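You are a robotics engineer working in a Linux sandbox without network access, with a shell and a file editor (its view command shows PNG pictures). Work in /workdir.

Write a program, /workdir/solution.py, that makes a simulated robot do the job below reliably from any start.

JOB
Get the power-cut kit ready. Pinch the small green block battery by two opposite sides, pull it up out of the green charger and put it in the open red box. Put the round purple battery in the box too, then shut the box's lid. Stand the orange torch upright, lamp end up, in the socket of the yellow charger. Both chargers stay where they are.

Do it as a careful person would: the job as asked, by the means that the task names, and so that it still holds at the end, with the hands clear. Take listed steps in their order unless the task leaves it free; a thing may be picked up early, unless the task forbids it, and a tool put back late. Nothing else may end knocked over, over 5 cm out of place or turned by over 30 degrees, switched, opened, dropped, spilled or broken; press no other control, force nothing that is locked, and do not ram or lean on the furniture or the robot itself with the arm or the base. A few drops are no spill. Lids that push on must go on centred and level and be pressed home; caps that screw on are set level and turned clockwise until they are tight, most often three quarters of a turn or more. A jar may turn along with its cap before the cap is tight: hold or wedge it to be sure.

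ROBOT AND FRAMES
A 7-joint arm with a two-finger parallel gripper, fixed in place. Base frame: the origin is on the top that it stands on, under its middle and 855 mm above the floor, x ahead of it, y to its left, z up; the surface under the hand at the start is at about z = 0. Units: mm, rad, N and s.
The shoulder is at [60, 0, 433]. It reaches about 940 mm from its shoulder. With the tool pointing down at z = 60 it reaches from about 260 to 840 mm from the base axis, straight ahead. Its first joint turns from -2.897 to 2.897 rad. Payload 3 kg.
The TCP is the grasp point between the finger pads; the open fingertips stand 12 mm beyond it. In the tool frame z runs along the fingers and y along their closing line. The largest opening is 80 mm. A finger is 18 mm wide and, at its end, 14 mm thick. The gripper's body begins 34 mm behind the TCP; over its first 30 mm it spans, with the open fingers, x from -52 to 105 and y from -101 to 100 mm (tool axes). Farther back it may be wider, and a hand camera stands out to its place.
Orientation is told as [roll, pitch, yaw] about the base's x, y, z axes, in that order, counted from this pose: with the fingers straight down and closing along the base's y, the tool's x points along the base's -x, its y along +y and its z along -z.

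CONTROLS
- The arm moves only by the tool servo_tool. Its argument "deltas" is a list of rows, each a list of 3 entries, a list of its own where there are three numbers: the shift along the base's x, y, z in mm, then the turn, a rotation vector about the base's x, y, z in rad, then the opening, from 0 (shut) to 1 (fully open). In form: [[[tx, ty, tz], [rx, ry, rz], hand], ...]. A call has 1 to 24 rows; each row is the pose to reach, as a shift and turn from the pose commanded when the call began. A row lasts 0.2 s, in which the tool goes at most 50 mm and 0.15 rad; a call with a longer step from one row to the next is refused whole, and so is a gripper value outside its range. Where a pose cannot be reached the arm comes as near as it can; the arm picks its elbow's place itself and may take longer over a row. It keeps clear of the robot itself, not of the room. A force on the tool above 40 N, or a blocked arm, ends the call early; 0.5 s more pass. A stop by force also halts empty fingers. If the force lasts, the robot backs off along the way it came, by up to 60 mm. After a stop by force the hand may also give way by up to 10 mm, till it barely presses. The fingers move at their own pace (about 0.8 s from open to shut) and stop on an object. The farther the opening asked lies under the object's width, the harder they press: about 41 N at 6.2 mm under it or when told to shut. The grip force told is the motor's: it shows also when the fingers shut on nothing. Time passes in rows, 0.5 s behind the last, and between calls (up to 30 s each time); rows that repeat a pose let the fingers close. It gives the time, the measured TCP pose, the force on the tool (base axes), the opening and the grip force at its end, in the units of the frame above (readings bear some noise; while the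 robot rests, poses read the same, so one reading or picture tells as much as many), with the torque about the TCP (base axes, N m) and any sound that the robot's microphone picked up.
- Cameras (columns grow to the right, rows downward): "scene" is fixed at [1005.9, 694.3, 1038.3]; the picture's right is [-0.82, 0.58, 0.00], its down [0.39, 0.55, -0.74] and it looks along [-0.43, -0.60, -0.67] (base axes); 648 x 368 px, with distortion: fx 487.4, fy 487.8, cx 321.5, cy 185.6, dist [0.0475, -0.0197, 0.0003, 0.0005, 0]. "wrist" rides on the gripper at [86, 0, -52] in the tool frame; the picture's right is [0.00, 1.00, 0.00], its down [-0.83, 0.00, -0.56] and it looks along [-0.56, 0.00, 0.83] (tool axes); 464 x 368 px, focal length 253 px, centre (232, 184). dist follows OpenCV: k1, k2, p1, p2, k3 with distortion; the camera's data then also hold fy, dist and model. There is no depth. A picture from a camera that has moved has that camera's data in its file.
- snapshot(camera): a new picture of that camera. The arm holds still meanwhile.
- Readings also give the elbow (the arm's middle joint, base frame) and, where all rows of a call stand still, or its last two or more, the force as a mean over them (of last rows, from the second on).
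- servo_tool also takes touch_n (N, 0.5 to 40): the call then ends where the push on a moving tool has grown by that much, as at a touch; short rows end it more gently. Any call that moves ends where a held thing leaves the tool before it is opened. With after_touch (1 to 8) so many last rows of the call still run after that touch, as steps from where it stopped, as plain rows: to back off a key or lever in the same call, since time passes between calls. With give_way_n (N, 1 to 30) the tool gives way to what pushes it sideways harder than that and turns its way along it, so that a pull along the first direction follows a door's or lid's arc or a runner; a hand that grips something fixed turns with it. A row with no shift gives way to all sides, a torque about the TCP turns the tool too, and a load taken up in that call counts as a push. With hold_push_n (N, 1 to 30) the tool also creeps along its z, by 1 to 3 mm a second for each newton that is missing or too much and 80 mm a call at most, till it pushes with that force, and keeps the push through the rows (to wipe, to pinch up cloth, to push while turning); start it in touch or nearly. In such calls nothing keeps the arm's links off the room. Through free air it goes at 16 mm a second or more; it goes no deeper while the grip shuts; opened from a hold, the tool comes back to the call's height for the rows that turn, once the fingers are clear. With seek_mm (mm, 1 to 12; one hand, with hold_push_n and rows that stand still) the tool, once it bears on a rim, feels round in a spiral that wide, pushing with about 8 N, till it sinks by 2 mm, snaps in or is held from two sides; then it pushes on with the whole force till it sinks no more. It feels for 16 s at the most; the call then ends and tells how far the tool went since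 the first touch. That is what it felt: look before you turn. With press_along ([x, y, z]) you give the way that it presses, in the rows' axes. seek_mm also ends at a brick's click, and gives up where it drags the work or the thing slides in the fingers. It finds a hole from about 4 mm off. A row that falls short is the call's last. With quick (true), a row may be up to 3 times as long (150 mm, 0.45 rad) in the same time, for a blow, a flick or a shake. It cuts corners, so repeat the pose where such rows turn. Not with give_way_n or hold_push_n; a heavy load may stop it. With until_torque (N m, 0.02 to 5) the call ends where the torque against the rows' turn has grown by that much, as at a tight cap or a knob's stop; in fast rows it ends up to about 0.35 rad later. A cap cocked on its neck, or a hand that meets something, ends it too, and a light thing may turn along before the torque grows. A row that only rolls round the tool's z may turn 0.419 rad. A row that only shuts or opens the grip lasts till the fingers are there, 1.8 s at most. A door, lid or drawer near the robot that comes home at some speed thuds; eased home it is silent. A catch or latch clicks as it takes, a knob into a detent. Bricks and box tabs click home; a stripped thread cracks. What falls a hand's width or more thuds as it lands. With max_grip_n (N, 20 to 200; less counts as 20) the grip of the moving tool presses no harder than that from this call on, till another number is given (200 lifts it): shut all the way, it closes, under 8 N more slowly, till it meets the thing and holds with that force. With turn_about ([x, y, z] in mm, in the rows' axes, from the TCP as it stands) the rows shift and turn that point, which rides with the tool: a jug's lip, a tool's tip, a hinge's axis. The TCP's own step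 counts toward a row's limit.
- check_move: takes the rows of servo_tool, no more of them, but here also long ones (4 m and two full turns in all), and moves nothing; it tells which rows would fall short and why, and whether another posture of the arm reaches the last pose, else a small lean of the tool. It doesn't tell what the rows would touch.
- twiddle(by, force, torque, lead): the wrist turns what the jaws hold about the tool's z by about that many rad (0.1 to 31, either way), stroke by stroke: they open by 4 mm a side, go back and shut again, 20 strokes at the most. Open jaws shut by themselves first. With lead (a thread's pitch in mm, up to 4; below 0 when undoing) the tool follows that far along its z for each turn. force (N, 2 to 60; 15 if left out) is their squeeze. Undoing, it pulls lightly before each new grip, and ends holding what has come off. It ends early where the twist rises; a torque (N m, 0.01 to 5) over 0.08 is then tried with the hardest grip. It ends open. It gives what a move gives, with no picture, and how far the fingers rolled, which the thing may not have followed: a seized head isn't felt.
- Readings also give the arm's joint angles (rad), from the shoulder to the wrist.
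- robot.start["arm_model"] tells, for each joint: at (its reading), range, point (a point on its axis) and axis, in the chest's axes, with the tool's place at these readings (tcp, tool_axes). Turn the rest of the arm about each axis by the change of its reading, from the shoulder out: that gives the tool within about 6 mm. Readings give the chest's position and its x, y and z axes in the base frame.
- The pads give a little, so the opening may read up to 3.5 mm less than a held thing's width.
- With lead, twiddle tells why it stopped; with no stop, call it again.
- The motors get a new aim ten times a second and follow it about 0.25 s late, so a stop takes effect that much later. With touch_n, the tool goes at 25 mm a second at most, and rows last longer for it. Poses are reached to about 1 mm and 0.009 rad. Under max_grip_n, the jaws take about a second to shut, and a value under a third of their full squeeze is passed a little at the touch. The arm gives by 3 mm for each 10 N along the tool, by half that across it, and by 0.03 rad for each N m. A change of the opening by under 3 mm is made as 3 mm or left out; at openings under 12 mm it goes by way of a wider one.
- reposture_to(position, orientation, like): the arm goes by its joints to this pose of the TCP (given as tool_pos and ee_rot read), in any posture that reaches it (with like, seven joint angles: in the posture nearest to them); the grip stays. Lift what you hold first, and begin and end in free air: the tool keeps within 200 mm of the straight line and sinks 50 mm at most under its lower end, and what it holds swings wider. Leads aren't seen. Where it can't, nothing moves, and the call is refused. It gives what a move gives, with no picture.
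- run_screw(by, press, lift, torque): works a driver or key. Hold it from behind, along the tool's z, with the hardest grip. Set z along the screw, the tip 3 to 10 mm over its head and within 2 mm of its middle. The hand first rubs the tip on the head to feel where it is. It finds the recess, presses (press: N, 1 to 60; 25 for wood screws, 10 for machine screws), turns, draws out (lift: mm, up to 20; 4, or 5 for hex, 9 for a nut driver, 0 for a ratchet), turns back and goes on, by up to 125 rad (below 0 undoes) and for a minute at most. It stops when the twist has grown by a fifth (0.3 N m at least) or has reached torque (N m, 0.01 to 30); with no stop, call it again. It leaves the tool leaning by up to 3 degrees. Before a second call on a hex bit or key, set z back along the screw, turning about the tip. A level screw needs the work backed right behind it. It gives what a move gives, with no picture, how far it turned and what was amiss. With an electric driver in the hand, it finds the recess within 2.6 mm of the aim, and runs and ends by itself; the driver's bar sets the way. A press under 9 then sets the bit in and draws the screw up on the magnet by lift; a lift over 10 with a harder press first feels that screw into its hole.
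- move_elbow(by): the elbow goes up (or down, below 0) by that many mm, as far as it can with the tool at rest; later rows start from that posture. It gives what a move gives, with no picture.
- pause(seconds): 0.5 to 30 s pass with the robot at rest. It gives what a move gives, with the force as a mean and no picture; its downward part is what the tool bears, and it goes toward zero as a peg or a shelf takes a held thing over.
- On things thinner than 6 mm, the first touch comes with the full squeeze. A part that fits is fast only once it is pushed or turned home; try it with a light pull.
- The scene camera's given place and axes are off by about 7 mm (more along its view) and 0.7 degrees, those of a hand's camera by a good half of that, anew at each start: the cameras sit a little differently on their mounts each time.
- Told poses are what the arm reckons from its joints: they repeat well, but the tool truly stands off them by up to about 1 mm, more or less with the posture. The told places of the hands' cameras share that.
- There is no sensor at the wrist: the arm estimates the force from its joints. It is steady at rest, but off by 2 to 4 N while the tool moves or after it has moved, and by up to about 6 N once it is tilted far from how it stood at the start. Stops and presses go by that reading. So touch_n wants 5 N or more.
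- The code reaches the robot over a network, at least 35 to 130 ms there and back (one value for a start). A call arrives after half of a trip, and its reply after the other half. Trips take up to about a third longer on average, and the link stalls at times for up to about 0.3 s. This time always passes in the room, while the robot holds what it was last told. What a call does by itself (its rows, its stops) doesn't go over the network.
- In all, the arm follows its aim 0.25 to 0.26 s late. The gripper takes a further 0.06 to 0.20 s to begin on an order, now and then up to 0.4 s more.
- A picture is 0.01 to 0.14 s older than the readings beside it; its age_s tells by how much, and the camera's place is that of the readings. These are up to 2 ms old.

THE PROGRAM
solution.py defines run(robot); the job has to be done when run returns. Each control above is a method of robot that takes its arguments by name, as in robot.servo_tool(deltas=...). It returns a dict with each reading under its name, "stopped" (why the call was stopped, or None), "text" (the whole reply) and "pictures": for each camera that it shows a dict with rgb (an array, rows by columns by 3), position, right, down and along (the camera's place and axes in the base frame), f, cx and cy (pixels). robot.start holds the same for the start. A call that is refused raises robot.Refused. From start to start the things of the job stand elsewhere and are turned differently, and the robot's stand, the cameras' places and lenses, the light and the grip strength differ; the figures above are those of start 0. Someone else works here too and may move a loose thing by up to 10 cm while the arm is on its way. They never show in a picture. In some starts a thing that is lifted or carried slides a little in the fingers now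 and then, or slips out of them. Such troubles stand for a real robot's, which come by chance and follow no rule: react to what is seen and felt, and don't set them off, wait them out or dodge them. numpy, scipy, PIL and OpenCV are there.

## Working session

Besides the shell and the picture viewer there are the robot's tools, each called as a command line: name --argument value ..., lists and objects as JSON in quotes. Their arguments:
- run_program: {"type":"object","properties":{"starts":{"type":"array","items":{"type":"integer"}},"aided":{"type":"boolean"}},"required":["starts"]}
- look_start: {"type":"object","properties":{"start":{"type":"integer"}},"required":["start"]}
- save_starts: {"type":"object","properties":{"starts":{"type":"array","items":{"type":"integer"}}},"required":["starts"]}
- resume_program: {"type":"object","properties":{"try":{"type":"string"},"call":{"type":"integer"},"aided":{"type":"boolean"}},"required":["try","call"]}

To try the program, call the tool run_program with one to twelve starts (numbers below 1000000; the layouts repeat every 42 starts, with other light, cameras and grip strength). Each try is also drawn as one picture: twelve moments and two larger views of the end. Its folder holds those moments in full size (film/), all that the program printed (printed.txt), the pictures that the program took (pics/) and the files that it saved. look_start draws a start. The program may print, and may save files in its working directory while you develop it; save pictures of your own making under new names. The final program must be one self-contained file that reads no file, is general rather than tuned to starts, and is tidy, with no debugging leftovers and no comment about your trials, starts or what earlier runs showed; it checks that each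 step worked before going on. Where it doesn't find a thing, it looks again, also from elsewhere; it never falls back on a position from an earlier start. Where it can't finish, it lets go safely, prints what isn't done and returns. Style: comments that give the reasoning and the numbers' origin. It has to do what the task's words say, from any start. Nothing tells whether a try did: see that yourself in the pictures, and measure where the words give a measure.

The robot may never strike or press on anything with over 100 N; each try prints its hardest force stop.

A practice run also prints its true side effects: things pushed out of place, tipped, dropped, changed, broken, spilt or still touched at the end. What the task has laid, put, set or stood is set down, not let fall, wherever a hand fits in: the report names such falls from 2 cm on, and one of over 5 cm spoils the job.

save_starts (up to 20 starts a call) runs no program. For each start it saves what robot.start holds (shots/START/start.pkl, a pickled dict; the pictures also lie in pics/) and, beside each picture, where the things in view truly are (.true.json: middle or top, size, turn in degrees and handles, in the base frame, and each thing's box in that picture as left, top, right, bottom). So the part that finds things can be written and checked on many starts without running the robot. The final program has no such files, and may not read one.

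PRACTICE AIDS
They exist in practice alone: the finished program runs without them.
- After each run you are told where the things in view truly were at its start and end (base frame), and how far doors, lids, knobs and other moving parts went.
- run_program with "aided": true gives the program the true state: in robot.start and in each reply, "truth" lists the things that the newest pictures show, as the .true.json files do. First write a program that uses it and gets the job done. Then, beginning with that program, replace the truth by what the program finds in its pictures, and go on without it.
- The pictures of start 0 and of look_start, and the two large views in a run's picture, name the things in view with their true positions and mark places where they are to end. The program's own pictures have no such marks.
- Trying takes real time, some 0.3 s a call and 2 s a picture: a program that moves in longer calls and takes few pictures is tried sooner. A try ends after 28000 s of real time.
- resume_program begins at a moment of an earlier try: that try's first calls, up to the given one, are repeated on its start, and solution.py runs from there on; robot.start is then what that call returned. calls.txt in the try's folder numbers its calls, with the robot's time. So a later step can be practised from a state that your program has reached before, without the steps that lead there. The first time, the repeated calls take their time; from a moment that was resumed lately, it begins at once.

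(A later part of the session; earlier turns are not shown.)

```bash
cd /workdir; ls; cat build.sh; wc -l src/*.py src_v4/*.py; diff -r src src_v4 | head -300
```

```text
build.sh
dev
pics
runs
shots
solution.py
src
src_v1
src_v2
src_v3
src_v4
start0
#!/bin/sh
# dev only: concatenates the parts; "./build.sh dev" appends the practice hooks
cd /workdir
cat src/p0_head.py src/p1_shapes.py src/p2_vision.py src/p3_arm.py src/p4_world.py src/p5_job.py > dev/prog.py
if [ "$1" = dev ]; then cat dev/prog.py dev/hooks.py $2 > solution.py; elif [ "$1" = final ]; then cp dev/prog.py solution.py; fi
    46 src/p0_head.py
   198 src/p1_shapes.py
   306 src/p2_vision.py
   452 src/p3_arm.py
   183 src/p4_world.py
   550 src/p5_job.py
    46 src_v4/p0_head.py
   195 src_v4/p1_shapes.py
   306 src_v4/p2_vision.py
   448 src_v4/p3_arm.py
   183 src_v4/p4_world.py
   550 src_v4/p5_job.py
  3463 total
diff -r src/p1_shapes.py src_v4/p1_shapes.py
68,69c68
<     thing's top is at `top`, and stands out by `reach` toward the side that the hand leans to.
<     `play` is how far it can sink in the fingers and still be held."""
---
>     thing's top is at `top`, and stands out by `reach` toward the side that the hand leans to."""
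72,73c71,72
<                  alongs=(0, -6, 6), cost=0.0, depth=None, play=0, spare=18):
<         self.width, self.top, self.reach, self.cost, self.play = width, top, reach, cost, play
---
>                  alongs=(0, -6, 6), cost=0.0, depth=None):
>         self.width, self.top, self.reach, self.cost = width, top, reach, cost
76c75,76
<         self.opening = min(width + spare, FULL_OPENING)
---
>         # 9 mm to spare at each side; the torch is easily tipped and gets all there is.
>         self.opening = min(width + (18 if width < 50 else 28), FULL_OPENING)
163,171c163,168
<                   grips=[Grip(26, 49, 8.5, ACROSS, alongs=(0, -4, 4), play=20),
<                          Grip(17, 49, 13, ALONG, cost=0.3, play=20)])
< # The torch is best held from the side, just under its head, which catches on the fingers if it
< # slides. Where there is no room for that, it is held by the upper 21 mm of its head, which are
< # straight. It is easily tipped, so the fingers come to it wide open.
< BY_NECK = Grip(34, 127, 26, ALL_ROUND, (1.45, 1.35), [2], depth=13, play=5, spare=46)
< BY_HEAD = Grip(52, 172, 26, ALL_ROUND, (-0.15, 0.1, -0.35, -0.55, 0.35, -0.7, -0.85, 0.7), [0],
<                cost=8, depth=20, play=32, spare=28)
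< TORCH_UP = Stance("standing", TORCH, 0, grips=[BY_NECK, BY_HEAD])
---
>                   grips=[Grip(26, 49, 8.5, ACROSS, alongs=(0, -4, 4)),
>                          Grip(17, 49, 13, ALONG, cost=0.3)])
> # It is held by the upper 21 mm of its head, which are straight. With the hand about upright, the
> # hand's camera sees the whole torch and the socket under it.
> TORCH_UP = Stance("standing", TORCH, 0, grips=[
>     Grip(52, 172, 26, ALL_ROUND, (-0.15, 0.1, -0.35, -0.55, 0.35, -0.7, -0.85, 0.7), [0], depth=20)])
175c172
<     Grip(52, 52, 86, [0], (0.85, 0.65, 0.45, 0.25), [72], play=32, spare=28),
---
>     Grip(52, 52, 86, [0], (0.85, 0.65, 0.45, 0.25), [72]),
diff -r src/p3_arm.py src_v4/p3_arm.py
154,155c154,155
<     """A thing in the hand: the grip it was taken with and, in the tool's frame, its axes, its
<     origin and the direction `up` that is to be vertical when it is set down."""
---
>     """A thing in the hand: the width it was taken at and, in the tool's frame, its axes, its origin
>     and the direction `up` that is to be vertical when it is set down."""
157,158c157,158
<     def __init__(self, name, thing, pose, grip):
<         self.name, self.stance, self.shape, self.grip = name, thing.stance, thing.shape, grip
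---
>     def __init__(self, name, thing, pose, width):
>         self.name, self.stance, self.shape, self.width = name, thing.stance, thing.shape, width
163,164c163,165
<         self.letting_go = grip.opening if name == "torch" else grip.width + 10
<         self.sunk = 0.0  # in the fingers, as far as it has been seen
---
>         self.slack = 26 if name == "torch" else 10  # by which the fingers open to let it go
>         # How far it can sink in the fingers, unseen, before it would fall out, and how far it has.
>         self.play, self.sunk = {"torch": 32, "block": 20, "cell": 0}[name], 0.0
167,172c168
<         """How much lower it may come to hang unseen."""
<         return max(self.grip.play - self.sunk, 0)
< 
<     def way_off(self, pose, length):
<         """Where the opened hand goes from that pose: straight up or, from under the head, back."""
<         return shifted(pose, length * (-tool_axes(pose)[:, 2] if self.grip is BY_NECK else UP))
---
>         return max(self.play - self.sunk, 0)
216c212
<         guesses = [np.array([sunk, 0, 0, swing, 0, 0]) for sunk in range(0, self.grip.play + 7, 3)
---
>         guesses = [np.array([sunk, 0, 0, swing, 0, 0]) for sunk in range(0, self.play + 7, 3)
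261c257
<         if self.load and ("left the tool" in stop or self.width < self.load.grip.width / 2):
---
>         if self.load and ("left the tool" in stop or self.width < self.load.width / 2):
diff -r src/p5_job.py src_v4/p5_job.py
244c244
<         arm.load, rise, at = Load(name, thing, arm.pose, grip), lifted[2] - at[2], arm.pose
---
>         arm.load, rise, at = Load(name, thing, arm.pose, arm.width), lifted[2] - at[2], arm.pose
253c253
<             self.release(thing.floor, rise)
---
>             arm.set_fingers(opening)
254a255
>             arm.go(shifted(arm.pose, rise * UP), 14)
267,268c268
<             [[shifted(rest, (height + load.sag()) * UP), rest, load.way_off(rest, 55)]
<              for rest in rests],
---
>             [[shifted(rest, (height + load.sag()) * UP), rest] for rest in rests],
270c270
<             load.letting_go, touching=touching))
---
>             arm.width + load.slack, touching=touching))
289c289
<         """Opens the fingers round the resting load and draws them off it."""
---
>         """Opens the fingers round the resting load and draws them straight up."""
296,297c296,297
<         arm.set_fingers(load.letting_go)
<         arm.go(load.way_off(arm.pose, rise), 14)
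---
>         arm.set_fingers(arm.width + load.slack)
>         arm.go(shifted(arm.pose, rise * UP), 14)
```

```bash
cd /workdir; cp -r src src_neck; cp dev/fake.py dev/fake_neck.py; cp src_v4/*.py src/; cat src/p0_head.py src/p1_shapes.py
```

```text
"""Get the power-cut kit ready: both batteries into the box, lid shut, torch into its charger.

Each thing is found by fitting its known shape to its coloured outline in the pictures. Every move
is first traced with a model of the arm against the things and the room, since the arm does not
keep clear of them by itself. Each step looks, acts and checks, and begins anew if the check fails.

Lengths are in mm, angles in rad. A tool pose is (x, y, z, roll, pitch, yaw) as the robot reads it,
with the yaw unwrapped, so that a straight line between two poses respects the last joint's range.
"""
import itertools

import cv2
import numpy as np
from scipy.ndimage import map_coordinates
from scipy.spatial.transform import Rotation

PI = np.pi
UP = np.array([0.0, 0.0, 1.0])


def turn(axis, angle):
    """Rotation matrix about axis 0, 1 or 2; an array of angles gives an array of matrices."""
    cos, sin = np.cos(angle), np.sin(angle)
    i, j = (axis + 1) % 3, (axis + 2) % 3
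    matrix = np.zeros(np.shape(angle) + (3, 3))
    matrix[..., axis, axis] = 1
    matrix[..., i, i] = matrix[..., j, j] = cos
    matrix[..., j, i], matrix[..., i, j] = sin, -sin
    return matrix


def heading(angle):
    return np.array([np.cos(angle), np.sin(angle), 0.0])


def wrap(angle):
    return (angle + PI) % (2 * PI) - PI


def placed(points, x, y, yaw, z=0.0):
    return np.asarray(points, float) @ turn(2, yaw).T + [x, y, z]


def local(points, x, y, yaw):
    return (np.asarray(points, float) - [x, y, 0]) @ turn(2, yaw)


# ------------------------------------------------------------------------------------ shapes
# Sizes are measured on the things in close-up pictures, and by touch.

BOX_FLOOR = 4.5            # top of the box's floor
HINGE = np.array([0.0, 71.0, 45.0])  # in the box's frame: x along the hinge, y toward it
LID_TOP = 30.0             # the lid's outer face above the hinge; shut, it lies at z = 75
SOCKET_FLOOR = 13.0        # of both chargers
SOCKET_RIM = 34.0
CHARGER_SPACING = 240.0    # from the green charger's slot to the yellow one's socket
FULL_OPENING = 80.0
LOST = 100.0               # the doubt of a thing that has been moved or has fallen


def lathe(*profile):
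    """Corner points of a body of revolution about z, from (radius, z) pairs."""
    angles = np.arange(24) * PI / 12
    return np.vstack([np.c_[r * np.cos(angles), r * np.sin(angles), np.full(24, z)]
                      for r, z in profile])


def slab(half_x, y0, y1, corner, *levels):
    """Corner points of a block with round corners, from (z, inset) pairs."""
    centres = [(half_x - corner, y1 - corner), (corner - half_x, y1 - corner),
               (corner - half_x, y0 + corner), (half_x - corner, y0 + corner)]
    return np.array([np.array([x, y, z]) + (corner - inset) * heading((k + step / 4) * PI / 2)
                     for k, (x, y) in enumerate(centres)
                     for z, inset in levels for step in range(5)])


class Solid:
    """An obstacle: the box from `low` to `high`, its x-y section grown by `radius`."""

    def __init__(self, name, low, high, radius=0.0, margin=6.0):
        self.name, self.radius, self.margin = name, radius, margin
        self.centre, self.half = np.add(high, low) / 2, np.subtract(high, low) / 2
        self.axes = np.eye(3)

    def moved(self, axes, shift, doubt=0.0):
        """The solid turned and shifted, and grown by a doubt of its place on the table."""
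        half = self.half + doubt * np.linalg.norm((axes @ self.axes)[:2], axis=0)
        solid = Solid(self.name, -half, half, self.radius, self.margin)
        solid.centre, solid.axes = axes @ self.centre + shift, axes @ self.axes
        return solid


class Shape:
    """A thing in its own frame: convex parts of its colour, solids to keep clear of, parts of the
    colour `trim` that may cover the former, and balls (z, radius) that enclose it when carried."""

    def __init__(self, colour, parts, solids, trim=None, covers=(), balls=()):
        self.colour, self.parts, self.solids = colour, parts, solids
        self.trim, self.covers, self.balls = trim, covers, balls


class Stance:
    """A way for a shape to rest: tipped by `axes` and shifted by `shift`. `turns` is how many yaws
    are tried to find it, 0 where yaw makes no difference. `grips` lists how it can be pinched."""

    def __init__(self, name, shape, turns, axes=np.eye(3), shift=(0, 0, 0), grips=()):
        self.name, self.shape, self.turns, self.grips = name, shape, turns, grips
        self.axes, self.shift = axes, np.array(shift, float)


class Grip:
    """A pinch across `width`. The hand may be turned by any of `yaws` from the thing's yaw, lean by
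    any of `pitches`, and be set off by any of `alongs` across the closing line, all best first. The
    thing's top is at `top`, and stands out by `reach` toward the side that the hand leans to."""

    def __init__(self, width, top, reach, yaws, pitches=(0.3, 0.5, 0, -0.3, 0.7, -0.45, 0.85),
                 alongs=(0, -6, 6), cost=0.0, depth=None):
        self.width, self.top, self.reach, self.cost = width, top, reach, cost
        self.depth = depth or top / 2  # how far under the top the pads' middle may go
        self.yaws, self.pitches, self.alongs = yaws, pitches, alongs
        # 9 mm to spare at each side; the torch is easily tipped and gets all there is.
        self.opening = min(width + (18 if width < 50 else 28), FULL_OPENING)


class Thing:
    """A thing as last seen: its stance and place, the level it rests on and the place's doubt."""

    def __init__(self, stance, x, y, yaw, floor=0.0, doubt=2.0):
        self.stance, self.shape = stance, stance.shape
        self.x, self.y, self.yaw, self.floor, self.doubt = x, y, yaw, floor, doubt
        self.place = np.array([x, y, floor])
        self.axes = turn(2, yaw) @ stance.axes
        self.origin = placed(stance.shift, x, y, yaw, floor)

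    def at(self, point):
        """A point of the thing's level frame, in the base frame."""
        return placed(point, self.x, self.y, self.yaw, self.floor)

    def lost(self):
        return Thing(self.stance, self.x, self.y, self.yaw, self.floor, LOST)

    def parts(self):
        return [part @ self.axes.T + self.origin for part in self.shape.parts]

    def covers(self):
        return [part @ self.axes.T + self.origin for part in self.shape.covers]

    def solids(self):
        return [solid.moved(self.axes, self.origin, self.doubt) for solid in self.shape.solids]


def box_shape(lid_angle):
    """The lunch box, 210 x 138 x 43, with its lid open by that angle. Both halves are hollow."""
    def walls(name, y, z0, z1, margin):
        return [Solid(name, (x0, y + y0, z0), (x1, y + y1, z1), margin=margin)
                for x0, x1, y0, y1 in ((-105, 105, -71, -65), (-105, 105, 65, 69),
                                       (-105, -101, -69, 69), (101, 105, -69, 69))]

    swing = turn(0, -lid_angle)
    lid = slab(105, -140, -2, 25, (2, 0), (21, 1), (LID_TOP, 12)) @ swing.T + HINGE
    lid_solids = walls("lid", -71, 0, LID_TOP - 4, 5)
    lid_solids.append(Solid("lid", (-97, -132, 22), (97, -10, LID_TOP), margin=5))
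    return Shape("red", [slab(105, -69, 69, 25, (0, 6), (43, 0)), lid],
                 walls("box", 0, 0, 43, 2) + [solid.moved(swing, HINGE) for solid in lid_solids])


def charger_shape(colour, half_x, half_y, extra=()):
    """A socket round the origin and, toward +y and away from the wall, a lower panel with lamps."""
    socket = slab(half_x, -half_y, half_y, 1.5, (0, 0), (SOCKET_RIM, 0))
    panel = slab(29.4, half_y + 1, half_y + 34.3, 2.5, (0, 0), (21.2, 0))
    return Shape(colour, [socket, panel, *extra],
                 [Solid(colour, part.min(0), part.max(0)) for part in (socket, panel)])


BLOCK = Shape("green", [slab(13, -8.5, 8.5, 1.5, (-24.5, 0), (21, 0))],
              [Solid("block", (-13, -8.5, -24.5), (13, 8.5, 24.5), margin=1)],
              balls=[(-13, 18), (10, 18)])
CELL = Shape("purple", [lathe((16.4, -29.5), (16.4, 12.6))],
             [Solid("cell", (0, 0, -29.5), (0, 0, 29.5), 16, margin=2)],
             "silver", [lathe((16.4, 12.6), (16.4, 28))], [(-16, 19), (0, 18), (16, 19)])
TORCH = Shape("orange", [lathe((15, 0), (17, 2), (17, 127))],
              [Solid("torch", (0, 0, 0), (0, 0, 124), 17, margin=8),
               Solid("torch", (0, 0, 124), (0, 0, 172), 26, margin=8)],
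              "black", [lathe((17, 127), (26, 151), (26, 172))],
              [(11, 19), (38, 19), (66, 19), (94, 19), (122, 22), (152, 30)])
LAMPS = {"green": [(-6.9, 33.4, 23.4), (6.9, 33.4, 23.4)],
         "yellow": [(-6.9, 41.7, 23.4), (6.9, 41.7, 23.4)]}

# The room, from the green charger's slot: x toward the yellow charger, y away from the wall.
ROOM = Stance("fixed", Shape(None, [], [
    Solid("cabinet", (-432, -190, 335), (32, -8, 620)),
    *[Solid("cabinet", (x - 11, -8, 364), (x + 11, 16, 590))  # the drawers' knobs
      for x in (-31, -144, -257, -370)],
    Solid("wall", (-900, -400, 0), (900, -190, 1200)),
    Solid("plugs", (-105, -190, 0), (-55, -147, 150)),
    Solid("plugs", (135, -190, 0), (185, -147, 150)),
    Solid("iron", (-600, -190, 0), (-330, 20, 150))]), 0)
TABLE_LOW, TABLE_HIGH = np.array([-330, -175]), np.array([355, 380])
# What is known in the base frame: the table's top, and the robot's stand, pole and column.
STAND = [Solid("table", (-1500, -1500, -100), (1500, 1500, 0), margin=4),
         Solid("stand", (-200, -160, 0), (150, 160, 100)),
         Solid("stand", (-165, 135, 0), (-165, 135, 1500), 28),
         Solid("stand", (60, 0, 0), (60, 0, 300), 100, margin=0)]

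ALL_ROUND = np.arange(24) * PI / 12
ALONG, ACROSS = (0, PI), (PI / 2, -PI / 2)  # the hand's x axis against the thing's
LAID = turn(1, PI / 2)                      # the own z axis along x
BLOCK_UP = Stance("standing", BLOCK, 4, shift=(0, 0, 24.5),
                  grips=[Grip(26, 49, 8.5, ACROSS, alongs=(0, -4, 4)),
                         Grip(17, 49, 13, ALONG, cost=0.3)])
# It is held by the upper 21 mm of its head, which are straight. With the hand about upright, the
# hand's camera sees the whole torch and the socket under it.
TORCH_UP = Stance("standing", TORCH, 0, grips=[
    Grip(52, 172, 26, ALL_ROUND, (-0.15, 0.1, -0.35, -0.55, 0.35, -0.7, -0.85, 0.7), [0], depth=20)])
# Lying, the torch rests on its foot and its head's rim, 10 mm wider and 151 mm farther along. Taken
# by the head it can be turned upright; taken by the body it can only be laid down within reach.
TORCH_DOWN = Stance("lying", TORCH, 16, turn(1, PI / 2 - 10 / 151), (-86, 0, 16), [
    Grip(52, 52, 86, [0], (0.85, 0.65, 0.45, 0.25), [72]),
    Grip(34, 38, 25, [PI], (0, 0.3), [20], cost=20)])
GREEN_EMPTY = Stance("empty", charger_shape("green", 24.2, 19.2), 8)
GREEN_LOADED = Stance("loaded", charger_shape("green", 24.2, 19.2, [
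    BLOCK.parts[0] + (24.5 + SOCKET_FLOOR) * UP]), 8)
BOX_DOWN = Stance("down", box_shape(0), 16)
STANCES = {
    "green": [GREEN_LOADED],
    "yellow": [Stance("empty", charger_shape("yellow", 28.2, 28.7), 8)],
    # The lid's weight holds it open down to about 72 degrees; below that it swings shut.
    "box": [Stance("open", box_shape(np.radians(105)), 16), BOX_DOWN,
            Stance("raised", box_shape(np.radians(85)), 16)],
    "block": [BLOCK_UP,
              Stance("flat", BLOCK, 6, LAID @ turn(2, PI / 2), (0, 0, 8.5),
                     [Grip(26, 17, 24.5, ALONG), Grip(49, 17, 13, ACROSS, cost=1)]),
              Stance("on edge", BLOCK, 6, LAID, (0, 0, 13),
                     [Grip(17, 26, 24.5, ALONG), Grip(49, 26, 8.5, ACROSS, cost=1)])],
    "cell": [Stance("lying", CELL, 12, LAID, (0, 0, 16),
                    [Grip(32, 32, 29.5, ALONG, alongs=(0, -14, 14)),
                     Grip(59, 32, 16, ACROSS, cost=3)]),
             *[Stance("standing", CELL, 0, axes, (0, 0, 29.5), [Grip(32, 59, 16, ALL_ROUND[::2], alongs=[0])])
               for axes in (np.eye(3), turn(0, PI))]],
    "torch": [TORCH_UP, TORCH_DOWN],
}
```

```bash
cd /workdir; cat src/p5_job.py
```

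```text
# --------------------------------------------------------------------------------------- job

BOX_SHIFT = 40.0  # how far the box may be drawn aside; 50 would count as out of place


def grip_way(thing, grip, yaw, pitch, along):
    """The poses before a thing, at it, and with it lifted. The fingers go deep,
    but their tips (12 past the TCP, 18 wide) stay 3 over what it rests in, and the palm (34 behind
    the TCP) stays 5 off its top."""
    ground = SOCKET_RIM if thing.floor == SOCKET_FLOOR else thing.floor
    top, cos, sin = thing.floor + grip.top, np.cos(pitch), abs(np.sin(pitch))
    jut = (grip.reach - along * np.sign(pitch)) * sin
    z = max(top - grip.depth, ground + 12 * cos + 9 * sin + 3, top - (29 - jut) / cos)
    at = pose_at([*thing.at(along * heading(yaw))[:2], z], 0, pitch, thing.yaw + yaw)
    standoff = (top - z) * cos + jut + 28
    lift = 50 if thing.floor else 30  # clear of the box or charger, or just of the table
    return [shifted(at, -standoff * tool_axes(at)[:, 2]), at, shifted(at, lift * UP)]


def lid_way(box, along, yaw, pitch):
    """Poses in which the shut fingers' tips come in behind the lid, `along` from its middle, and
    follow its arc, 118 from the hinge. Along any other line the lid would drag the light box."""
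    # Fingers that lean over the lid have to keep farther back, and higher for the palm's sake.
    lean = abs(pitch * np.sin(yaw))
    extent = 9 * abs(np.sin(yaw)) + 14 * abs(np.cos(yaw)) + 25 * lean
    spot = [along, -118 - 25 * lean, LID_TOP]
    tips = np.array([box.at(HINGE + turn(0, -angle) @ spot + [0, extent, 0])
                     for angle in np.radians([111, 100, 88, 76, 64, 52, 40, 28, 16])])
    first = pose_at(tips[0], 0, pitch, box.yaw + yaw)
    fingers = tool_axes(first)[:, 2]
    return [shifted(first, -60 * fingers)] + [shifted(first, tip - tips[0] - 12 * fingers)
                                              for tip in tips]


def drag_way(box, side, yaw):
    """Poses in which the open fingers dip into the box, 21 short of the wall that lies toward
    `side` (a unit vector in the box's frame), and draw the box along by that wall."""
    wall = np.abs(side) @ [101, 65, 0] - 9  # where the fingers' middle is as they touch it
    return [pose_at(box.at(out * side + z * UP), 0, 0, box.yaw + yaw)
            for out, z in ((wall - 12, 75), (wall - 12, 34), (wall + BOX_SHIFT, 34))]


class Job:
    def __init__(self, robot):
        self.robot, self.arm, self.world = robot, Arm(robot), World(robot)
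        self.box_drawn, self.regrips, self.daring = np.zeros(3), 0, 0.0
        self.fallen = {}  # the heights that things have slipped from and not been set down since
        self.observe(robot.start)

    # Looking and getting about

    def observe(self, reply=None):
        """Looks with both cameras, also at the load. Returns what the hand's camera shows."""
        world, arm, load = self.world, self.arm, self.arm.load
        for camera in ("scene", "wrist"):
            view = world.take(camera, reply)
            view.hide(arm.outline(whole=camera == "scene"))
            if load:
                if load.name == "torch" and camera == "wrist":
                    load.measure(view, arm.pose)
                view.hide(load.thing(arm.pose).parts() + load.thing(arm.pose).covers())
            seen = world.update(view, load and load.name)
        return seen

    def planner(self, ways, costs, opening=None, **allowed):
        opening = self.arm.width if opening is None else opening
        return Planner(self.arm, self.world.solids(), ways, costs, opening,
                       daring=self.daring, **allowed)

    def travel(self, *planners):
        """Goes to where the planners' best way begins. Returns the planner's and the way's index.
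        Empty fingers are first set to the planner's opening."""
        arm = self.arm
        if not arm.load and abs(arm.joints[4]) > PI / 2 and arm.joints[5] < 0.1:
            self.unwind()
        plans = [(plan, k) for k, plan in enumerate(map(Planner.plan, planners)) if plan]
        if not plans:
            raise NoWay(planners)
        (_, chosen, route), k = min(plans, key=lambda entry: entry[0][0])
        if not arm.load and abs(planners[k].opening - arm.width) > 2:
            arm.set_fingers(planners[k].opening)
        for step in route:
            if len(step) == 7:
                arm.reposture(step, arm.pose)
            else:
                arm.go(step)
        return k, chosen

    def unwind(self):
        """Near the base the wrist may come to bend backward, and no straight move of the tool leads
        out of that. So the arm goes by its joints to its usual posture, a little higher up."""
        arm = self.arm
        poses = np.array([pose_at(arm.pose[:3] + offset, 0, 0, yaw) for yaw in ALL_ROUND[::2]
                          for offset in itertools.product((0, 60, 120), (-60, 0, 60), (60, 120, 200))])
        bearings = np.arctan2(poses[:, 1], poses[:, 0] - LINKS[0, 0])
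        usual = np.tile([0, 0.2, 0, 2.3, 0, 0.6, 0], (len(poses), 1))
        usual[:, 0], usual[:, 6] = bearings, bearings - poses[:, 5]
        postures, reached = reach(usual, poses, 10)
        lines = np.linspace(arm.joints, postures, 30, axis=1)
        # The robot itself bounds how far the tool may stray from the straight line on the way.
        strays = link_frames(lines)[0][..., 7, :] - np.linspace(arm.pose, poses, 30, axis=1)[..., :3]
        kept = reached & (np.linalg.norm(strays, axis=-1).max(1) < 120) & (strays[..., 2].min(1) > -40)
        costs = (self.planner(poses, []).strain(lines, kept, False)
                 + np.abs(postures - arm.joints).sum(1) / 10)
        if np.isfinite(costs.min()):
            arm.reposture(postures[costs.argmin()], poses[costs.argmin()])

    def look_at(self, point, distance, yaws=ALL_ROUND[::2], name=None, slant=0.0):
        """Looks at a point from about that far, at that slant from above as far as the room
        allows. Returns what the hand's camera shows there."""
        blocking = [solid for solid in self.world.solids(**{name: None} if name else {})
                    if solid.name != "table"]
        ways, costs = [], []
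        for yaw, pitch, far, aside in itertools.product(yaws, (-0.1, 0.25, CAMERA_TILT, 0.9),
                                                        (1, 1.25), (0, -0.3, 0.3)):
            axes = tool_axes(np.array([0, 0, 0, 0, pitch, yaw]))
            sight = axes @ [-np.sin(CAMERA_TILT), aside, np.cos(CAMERA_TILT)]
            sight *= far * distance / np.linalg.norm(sight)
            ways.append([pose_at(point - sight - axes @ CAMERA, 0, pitch, yaw)])
            ray = point - np.outer(np.linspace(0.2, 1, 17), sight)
            hidden = any(gaps(solid, ray, 10).min() < 0 for solid in blocking)
            costs.append(3 * hidden + far + 3 * abs(np.cos(slant) + sight[2] / (far * distance)))
        try:
            self.travel(self.planner(ways, costs))
        except NoWay:
            return {}
        return self.observe()

    def locate(self, name, afresh=False):
        """Looks at a thing where it is thought to be, again from another side, and failing that
        all over the table."""
        world, arm = self.world, self.arm
        sought = "green" if name == "block" and "green" in world.watched else name
        spots = [(0, 100), (220, 100), (220, 280), (0, 280), (-200, 200), (-180, 0), (100, -90)]
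        for number, spot in enumerate([None, None] + spots):
            if spot:
                self.look_at(world.room.at([*spot, 0]), 330)
            thing = world.things.get(sought)
            if thing and not (spot and thing.doubt == LOST):
                distance = {"box": 330, "torch": 270}.get(name, 230) + 0.7 * thing.doubt
                yaws = arm.pose[5] + ALL_ROUND[4:21:2] if number or afresh else ALL_ROUND[::2]
                # From straight above, what stands on end shows nothing but its end.
                slant = 0.6 * (number % 2 if thing.stance.turns else 1)
                middle = np.vstack(thing.parts() + thing.covers()).mean(0)
                if sought in self.look_at(middle, distance, yaws, sought, slant):
                    return world.things[name]
                if number:
                    world.things[sought] = thing.lost()
        if sought == "block":  # nowhere else, so it has stayed in its charger or dropped back in
            world.set_slot(True)
            return self.locate(name)
        raise Setback(f"the {name} is nowhere to be seen", attempts=7)

    def survey(self):
        """Finds the room, and calibrates both cameras on the chargers."""
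        world, arm = self.world, self.arm
        # Without a charger the room is unknown, but the air above the box is free.
        for yaw in (0, 0.7, -0.7, 1.4, -1.4):
            if world.room:
                break
            box = world.things.get("box")
            spot = box.place if box else 420 * heading(np.arctan2(arm.pose[1], arm.pose[0]))
            arm.go(pose_at([*spot[:2], 340], 0, 0.2 * bool(yaw), yaw))
            self.observe()
        if not world.room:
            raise Setback("neither charger is to be seen")
        for side, name in ((0, "green"), (-PI / 2, "green"), (-PI / 2, "yellow"), (0, "yellow"),
                           (PI / 2, "yellow"), (PI / 2, "green")):
            self.look_at(world.room.at([CHARGER_SPACING * (name == "yellow"), 15, 20]), 240,
                         world.room.yaw + side + np.array([0, -0.3, 0.3]), name)
        for name in CHARGERS:
            if all(sighting[1] != name for sighting in world.sightings):
                self.locate(name)
        world.surveyed = True
        world.set_slot(True)

    def take_stock(self, needed):
        """Before each attempt at a step: frees the hand unless it holds what the step needs, and
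        looks for whatever has been lost sight of."""
        world, arm = self.world, self.arm
        if arm.dropped:
            load, arm.dropped = arm.dropped, None
            foot = load.foot(arm.pose)
            self.fallen[load.name] = load.thing(arm.pose).origin[2]
            world.things[load.name] = Thing(load.stance, *foot[:2], 0).lost()
            if load.name == "block" and world.floor_at("block", foot[:2]) == SOCKET_FLOOR:
                world.set_slot(True)
            self.observe()

        def missing():
            return [name for name in world.watched if not (arm.load and arm.load.name == name)
                    and (name not in world.things or world.things[name].doubt > 14)]

        if arm.load and (arm.load.name != needed or any(
                world.things[name].doubt == LOST for name in missing())):
            self.set_aside()
        for name in world.watched:
            if not arm.load and name in missing():
                self.locate(name)

    # Taking and putting

    def pick(self, name):
        """Pinches a thing and lifts it."""
        world, arm = self.world, self.arm
        planned, planners, options = world.things[name], [], []
        for grip in planned.stance.grips:
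            options.append(list(itertools.product([grip], grip.yaws, grip.pitches, grip.alongs)))
            planners.append(self.planner(
                [grip_way(planned, *option) for option in options[-1]],
                [grip.cost + 0.4 * grip.pitches.index(pitch) + 2 * (along != grip.alongs[0])
                 for _, _, pitch, along in options[-1]],
                grip.opening - self.daring, target=name,
                touching=("green",) if planned.floor == SOCKET_FLOOR else ("table",)))
        k, chosen = self.travel(*planners)
        # A last look from close by, since the thing may have been moved meanwhile.
        self.observe()
        thing, grip, opening = world.things[name], planned.stance.grips[k], planners[k].opening
        if thing.doubt > 8:
            self.locate(name)
        if (thing.doubt > 8 or thing.stance is not planned.stance
                or np.linalg.norm(thing.place - planned.place) > 8
                or abs(wrap(thing.yaw - planned.yaw)) > 0.15):
            raise Setback(f"the {name} lies elsewhere than planned")
        above, at, lifted = grip_way(thing, *options[k][chosen])
        above[5] = at[5] = lifted[5] = arm.pose[5] + wrap(at[5] - arm.pose[5])
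        arm.go(above)
        if arm.feel(at, 9) and arm.pose[2] > at[2] + 4:
            arm.go(above)
            self.locate(name)
            raise Setback(f"the fingers met something on the way down to the {name}")
        arm.set_fingers(0)
        if "green" in world.watched and name == "block":
            world.set_slot(False)
        # The pads give, so the opening may read up to 3.5 mm less than the width.
        if not -5 < arm.width - grip.width < 3:
            arm.set_fingers(opening)
            arm.go(above)
            world.things[name] = thing.lost()
            raise Setback(f"the fingers did not close on the {name}")
        del world.things[name]
        arm.load, rise, at = Load(name, thing, arm.pose, arm.width), lifted[2] - at[2], arm.pose
        if thing.stance is TORCH_DOWN and grip.width > 40:
            arm.load.stance, arm.load.up = TORCH_UP, arm.load.axes[:, 2]
        arm.go(shifted(at, rise * UP), 10)
        self.observe()
        # What has slid hangs by its very top and swings easily, so it is put back and taken anew.
        if arm.load.sunk > 10 and self.regrips < 10:
            self.regrips += 1
            self.lower(at, rise)
            arm.set_fingers(opening)
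            world.things[name] = thing
            arm.go(shifted(arm.pose, rise * UP), 14)
            raise Setback(f"the {name} has slid in the fingers")

    def hold_over(self, spots, costs, height, yaws, touching=("table",)):
        """Takes the load over the best of the spots, to that height even if it sinks on the way.
        Looks how it sits in the fingers by then, and returns the pose at which it would rest."""
        arm, load = self.arm, self.arm.load
        # A battery settles by itself if it is set down askew by up to 0.25 rad.
        level = load.resting_pose(spots[0], 0)[4]
        leans = {0.0, 0.0 if load.name == "torch" else float(np.clip(0.25 - level, -0.25, 0.25))}
        options = list(itertools.product(spots, yaws, leans))
        rests = [load.resting_pose(*option) for option in options]
        _, chosen = self.travel(self.planner(
            [[shifted(rest, (height + load.sag()) * UP), rest] for rest in rests],
            np.repeat(costs, len(yaws) * len(leans)) + [5 * abs(lean) for _, _, lean in options],
            arm.width + load.slack, touching=touching))
        self.observe()
        rest = load.resting_pose(*options[chosen])
        rest[5] = arm.pose[5] + wrap(rest[5] - arm.pose[5])
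        return rest

    def lower(self, rest, slack):
        """Lowers the load toward the pose `rest` until it bears on something. Tells whether that
        is within `slack` above that pose. An early touch is felt for again, as it may be noise."""
        arm = self.arm
        arm.go(np.concatenate([rest[:2], arm.pose[2:3], rest[3:]]))
        while True:
            before = arm.pose[2]
            if not arm.feel(shifted(rest, -10 * UP)) or arm.pose[2] < rest[2] + 2:
                return True
            if before - arm.pose[2] < 2:
                return arm.pose[2] < rest[2] + slack

    def release(self, floor, rise):
        """Opens the fingers round the resting load and draws them straight up."""
        arm, load = self.arm, self.arm.load
        across = load.thing(arm.pose).axes @ load.stance.axes[0]
        yaw = np.arctan2(across[1], across[0]) if load.stance.turns else 0.0
        place = load.thing(arm.pose).origin - placed(load.stance.shift, 0, 0, yaw)
        self.world.things[load.name] = Thing(load.stance, *place[:2], yaw, floor, 4)
        self.fallen.pop(load.name, None)
        arm.set_fingers(arm.width + load.slack)
        arm.go(shifted(arm.pose, rise * UP), 14)

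    def set_aside(self, no_way=None):
        """Sets the load down on a roomy spot nearby, well within the table's edges. If it has been
        in the way, the spot is one where it no longer is."""
        world, arm, load = self.world, self.arm, self.arm.load
        spots = world.room.at([(x, y, 0) for x in range(-150, 281, 43) for y in range(-20, 301, 40)])
        room = np.min([gaps(solid, spots + 20 * UP, 0) for solid in world.solids()
                       if solid.name != "table"], 0)
        costs = (np.linalg.norm(spots - load.foot(arm.pose), axis=1) / 150
                 + 4 * np.maximum(1 - room / 130, 0)
                 + np.maximum(np.linalg.norm(spots, axis=1) - 720, 0) / 50)
        best = [k for k in np.argsort(costs) if room[k] > 35 and not world.in_box(spots[k])]
        if no_way:
            for k in best:
                aside = Thing(load.stance, *spots[k, :2], 0, doubt=6)
                costs[k] += min(no_way.strain_among(world.solids(torch=aside)), 20)
        best = sorted(best, key=lambda k: costs[k])[:12]
        rest = self.hold_over(spots[best], costs[best], 18, ALL_ROUND[::2])
        if not self.lower(rest, 24):
            arm.go(shifted(arm.pose, 30 * UP))
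            raise Setback(f"the {load.name} met something above the table")
        self.release(0.0, 65)
        self.observe()

    def draw_box(self, side):
        """Draws the box along the table toward one of its sides."""
        world, arm, box = self.world, self.arm, self.world.things["box"]
        ways = [drag_way(box, side, np.arctan2(side[1], side[0]) + yaw) for yaw in ALONG]
        way = ways[self.travel(self.planner(ways, [0, 0], 50, touching=("box",)))[1]]
        self.check_box(box)
        if not arm.feel(way[1], 9):
            self.box_drawn += turn(2, box.yaw) @ side * BOX_SHIFT
            arm.feel(way[2], 14)
            arm.go(shifted(arm.pose, turn(2, box.yaw) @ side * -8), 8)
        arm.go(shifted(arm.pose, (way[0][2] - arm.pose[2]) * UP), 14)
        world.things["box"] = Thing(box.stance, *box.at(BOX_SHIFT * side)[:2], box.yaw, doubt=15)
        self.locate("box")

    def make_room(self, no_way):
        """Takes the torch out of the way or, failing that, draws the box a little aside. A load
        is put down first, and so gets a new grip as well."""
        world, arm, box = self.world, self.arm, self.world.things["box"]
        target = no_way.planners[0].target
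        torch_blocks = (target != "torch" and "torch" in world.things
                        and np.isfinite(no_way.strain_among(world.solids(torch=None))))
        if arm.load:
            torch_blocks = torch_blocks and np.isinf(no_way.strain_among(world.solids()))
            self.set_aside()
        if torch_blocks:
            self.pick("torch")
            return self.set_aside(no_way)
        if target and box.stance is not BOX_DOWN and not world.in_box(no_way.planners[0].ways[0, 1]):
            sides = [heading(k * PI / 2) for k in range(4)]
            costs = [self.cost_of_drawing(box, side, no_way) for side in sides]
            if np.isfinite(min(costs)):
                return self.draw_box(sides[np.argmin(costs)])
        self.daring = min(self.daring + 4, 12)
        self.locate(target if target in STANCES else "box", afresh=True)

    def cost_of_drawing(self, box, side, no_way):
        """The strain that is left with the box drawn to a side, if it may go there."""
        world, drawn = self.world, Thing(box.stance, *box.at(BOX_SHIFT * side)[:2], box.yaw)
        body, lid = drawn.parts()
        if (np.linalg.norm(self.box_drawn + drawn.place - box.place) > BOX_SHIFT + 1
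                or not world.on_table(body, 20) or any(
                    gaps(solid, np.vstack([body, lid]), 0).min() < 0
                    for solid in world.solids(box=None) if solid.name not in ("table", "block"))):
            return np.inf
        if no_way.planners[0].target == "lid":
            return (self.lid_planner(drawn).plan() or [np.inf])[0]
        return min(no_way.strain_among(world.solids(box=drawn)),
                   no_way.strain_among(world.solids(box=drawn, torch=None)) + 5)

    def lid_planner(self, box):
        """The hand tips the lid straight from above or, too near the base for that, leaning over
        the box or out to one side."""
        options = list(itertools.product((0, -36, 36, -72, 72), ALL_ROUND[::2], [0.0]))
        options += [(along, yaw, -lean * np.sin(yaw))
                    for along in (0, -36, 36) for yaw in ACROSS for lean in (0.2, 0.4)]
        options += [(72 * np.cos(yaw), yaw, pitch) for yaw in ALONG for pitch in (0.3, 0.6, 0.9, 1.2)]
        return Planner(self.arm, self.world.solids(box=box),
                       [lid_way(box, *option) for option in options],
                       [abs(along) / 72 + abs(pitch) for along, _, pitch in options], 0, target="lid")

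    def check_box(self, planned):
        box = self.world.things["box"]
        if (box.doubt > 14 or np.linalg.norm(box.place - planned.place)
                + 100 * abs(wrap(box.yaw - planned.yaw)) > 12):
            raise Setback("the box stands elsewhere than planned")

    def needs_setting_down(self, name):
        """What has fallen into its place from a height is set down anew, if the hand gets at it."""
        return self.fallen.get(name, 0) > self.world.things[name].origin[2] + 44 and self.daring < 12

    # The steps

    def stow(self, name):
        """Puts a battery into the box."""
        world, arm = self.world, self.arm
        if not arm.load:
            if world.in_box(world.things[name].place) and not self.needs_setting_down(name):
                return
            self.pick(name)
        box = world.things["box"]
        if box.stance is BOX_DOWN:
            self.locate("box")
            raise Setback("the box is not open")
        spots = np.array(list(itertools.product((-66, -33, 0, 33, 66), (-36, -12, 15), [BOX_FLOOR])))
        # The block goes toward an end, to leave the hand room for the round battery.
        costs = -np.abs(spots[:, 0]) / 40 * (name == "block")
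        rest = self.hold_over(box.at(spots), costs, 47, box.yaw + ALL_ROUND[::2])  # 8 over the rim
        self.check_box(box)
        # Unseen, the battery may hang up to 25 mm lower in the fingers; the rim is 38 higher.
        if not self.lower(rest, 28):
            arm.go(shifted(rest, 72 * UP))
            world.things["box"] = box.lost()
            raise Setback(f"the {name} met something above the box's floor")
        self.release(BOX_FLOOR, 72)
        if not world.in_box(self.locate(name).place):
            raise Setback(f"the {name} is not in the box")

    def shut_lid(self):
        """Tips the lid over, and presses it home."""
        world, arm = self.world, self.arm
        world.watched = ["box", "yellow", "torch"]
        box = self.locate("box")
        if box.stance is not BOX_DOWN:
            planner = self.lid_planner(box)
            way = planner.ways[self.travel(planner)[1]]
            self.observe()
            self.check_box(box)
            if arm.feel(way[1], 9):
                arm.go(way[0])
                raise Setback("the fingers met something behind the lid")
            arm.send(np.concatenate([np.linspace(a, b, 4)[1:] for a, b in zip(way[1:], way[2:])]))
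            arm.go(shifted(arm.pose, 50 * UP))
            world.things["box"] = Thing(BOX_DOWN, box.x, box.y, box.yaw, doubt=10)
            box = self.locate("box")
            if box.stance is not BOX_DOWN:
                raise Setback("the lid has not come down")
        for name in ("block", "cell"):
            world.things.pop(name, None)
        # It rests on its catch, 5 mm high at the place where it is pressed, until it clicks home.
        shut = box.at(HINGE + [0, -120, LID_TOP + 12])
        ways = [[pose_at(shut + z * UP, 0, 0, yaw) for z in (30, 0)] for yaw in ALL_ROUND[::2]]
        above, home = ways[self.travel(self.planner(ways, np.zeros(len(ways)), 0, target="lid"))[1]]
        for force in (8, 16, 28, 38):
            touched = arm.go(shifted(home, -(3 + 0.3 * force) * UP), 2, touch_n=force)
            done = "click" in str(arm.reply.get("heard")) or (
                touched and abs(arm.pose[2] - home[2]) < 2)
            if done or not touched:
                break
        arm.go(above)
        if not done:
            raise Setback("the lid has not clicked shut")

    def charge_torch(self):
        """Stands the torch in the yellow charger's socket."""
        world, arm = self.world, self.arm
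        if not arm.load:
            if self.torch_is_home() and not self.needs_setting_down("torch"):
                return
            self.locate("yellow")
            lay = world.things["torch"].stance is TORCH_DOWN
            self.pick("torch")
            if lay:
                self.set_aside()
                raise Setback("the torch lay on its side and has to be taken anew")
        if arm.load.stance is not TORCH_UP:
            self.set_aside()
            raise Setback("the torch is not held upright")
        charger = world.things["yellow"]
        rest = self.hold_over([charger.at(SOCKET_FLOOR * UP)], [0], 36, ALL_ROUND,
                              ("table", "yellow"))
        now = world.things["yellow"]
        if now.doubt > 14 or np.linalg.norm(now.place - charger.place) > 8:
            raise Setback("the yellow charger stands elsewhere than planned")
        rest = shifted(rest, now.place - charger.place)
        # The socket leaves 2.5 mm to each side, and the foot's bevel guides it in from 2 more.
        for aside in [np.zeros(3)] + [4 * heading(angle) for angle in ALL_ROUND[::4]]:
            if self.lower(shifted(rest, aside), 12):
                break
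            arm.go(shifted(arm.pose, 10 * UP), 6)
        else:
            self.set_aside()
            raise Setback("the torch does not go into the socket")
        self.release(SOCKET_FLOOR, 65)
        if not self.torch_is_home():
            raise Setback("the torch does not stand in the socket")

    def torch_is_home(self):
        """Whether it stands in the socket; where it seems to, a look has to confirm it."""
        def seated(torch):
            return torch.stance is TORCH_UP and torch.floor == SOCKET_FLOOR

        return seated(self.world.things["torch"]) and seated(self.locate("torch"))

    def withdraw(self):
        """Takes the hand well clear, with a last look at the box."""
        if self.locate("box").stance is not BOX_DOWN:
            raise Setback("the lid is not down")

    # Going through them

    def see_through(self, aim, step, needs=None):
        """Attempts a step until it has worked, and tells whether it has."""
        no_way, attempts, self.daring = None, 24, 0.0
        while attempts > 0:
            try:
                if self.world.surveyed:
                    self.take_stock(needs)
                if no_way:
                    blocked, no_way = no_way, None
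                    self.make_room(blocked)
                    self.take_stock(needs)
                step()
                return True
            except Setback as setback:
                print(f"{aim}: {setback}")
                attempts -= setback.attempts
                no_way = setback if isinstance(setback, NoWay) else None
        return False

    def let_go(self):
        """Sets a load down, on a free spot or else right below, and lifts the hand clear."""
        arm = self.arm
        for put_down in (self.set_aside, self.set_down_here):
            try:
                if arm.load:
                    put_down()
            except Setback as setback:
                print(f"letting go: {setback}")

    def set_down_here(self):
        arm = self.arm
        self.lower(shifted(arm.pose, -arm.load.foot(arm.pose)[2] * UP), 0)
        self.release(0.0, 65)


def run(robot):
    job = Job(robot)
    steps = [("finding the chargers", job.survey),
             ("the block battery in the box", lambda: job.stow("block"), "block"),
             ("the round battery in the box", lambda: job.stow("cell"), "cell"),
             ("the lid shut", job.shut_lid),
             ("the torch in its charger", job.charge_torch, "torch"),
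             ("the hand clear", job.withdraw)]
    for number, step in enumerate(steps):
        if not job.see_through(*step):
            job.let_go()
            print("Not done:", ", ".join(aim for aim, *_ in steps[number:]))
            return
    print("Done.")
```

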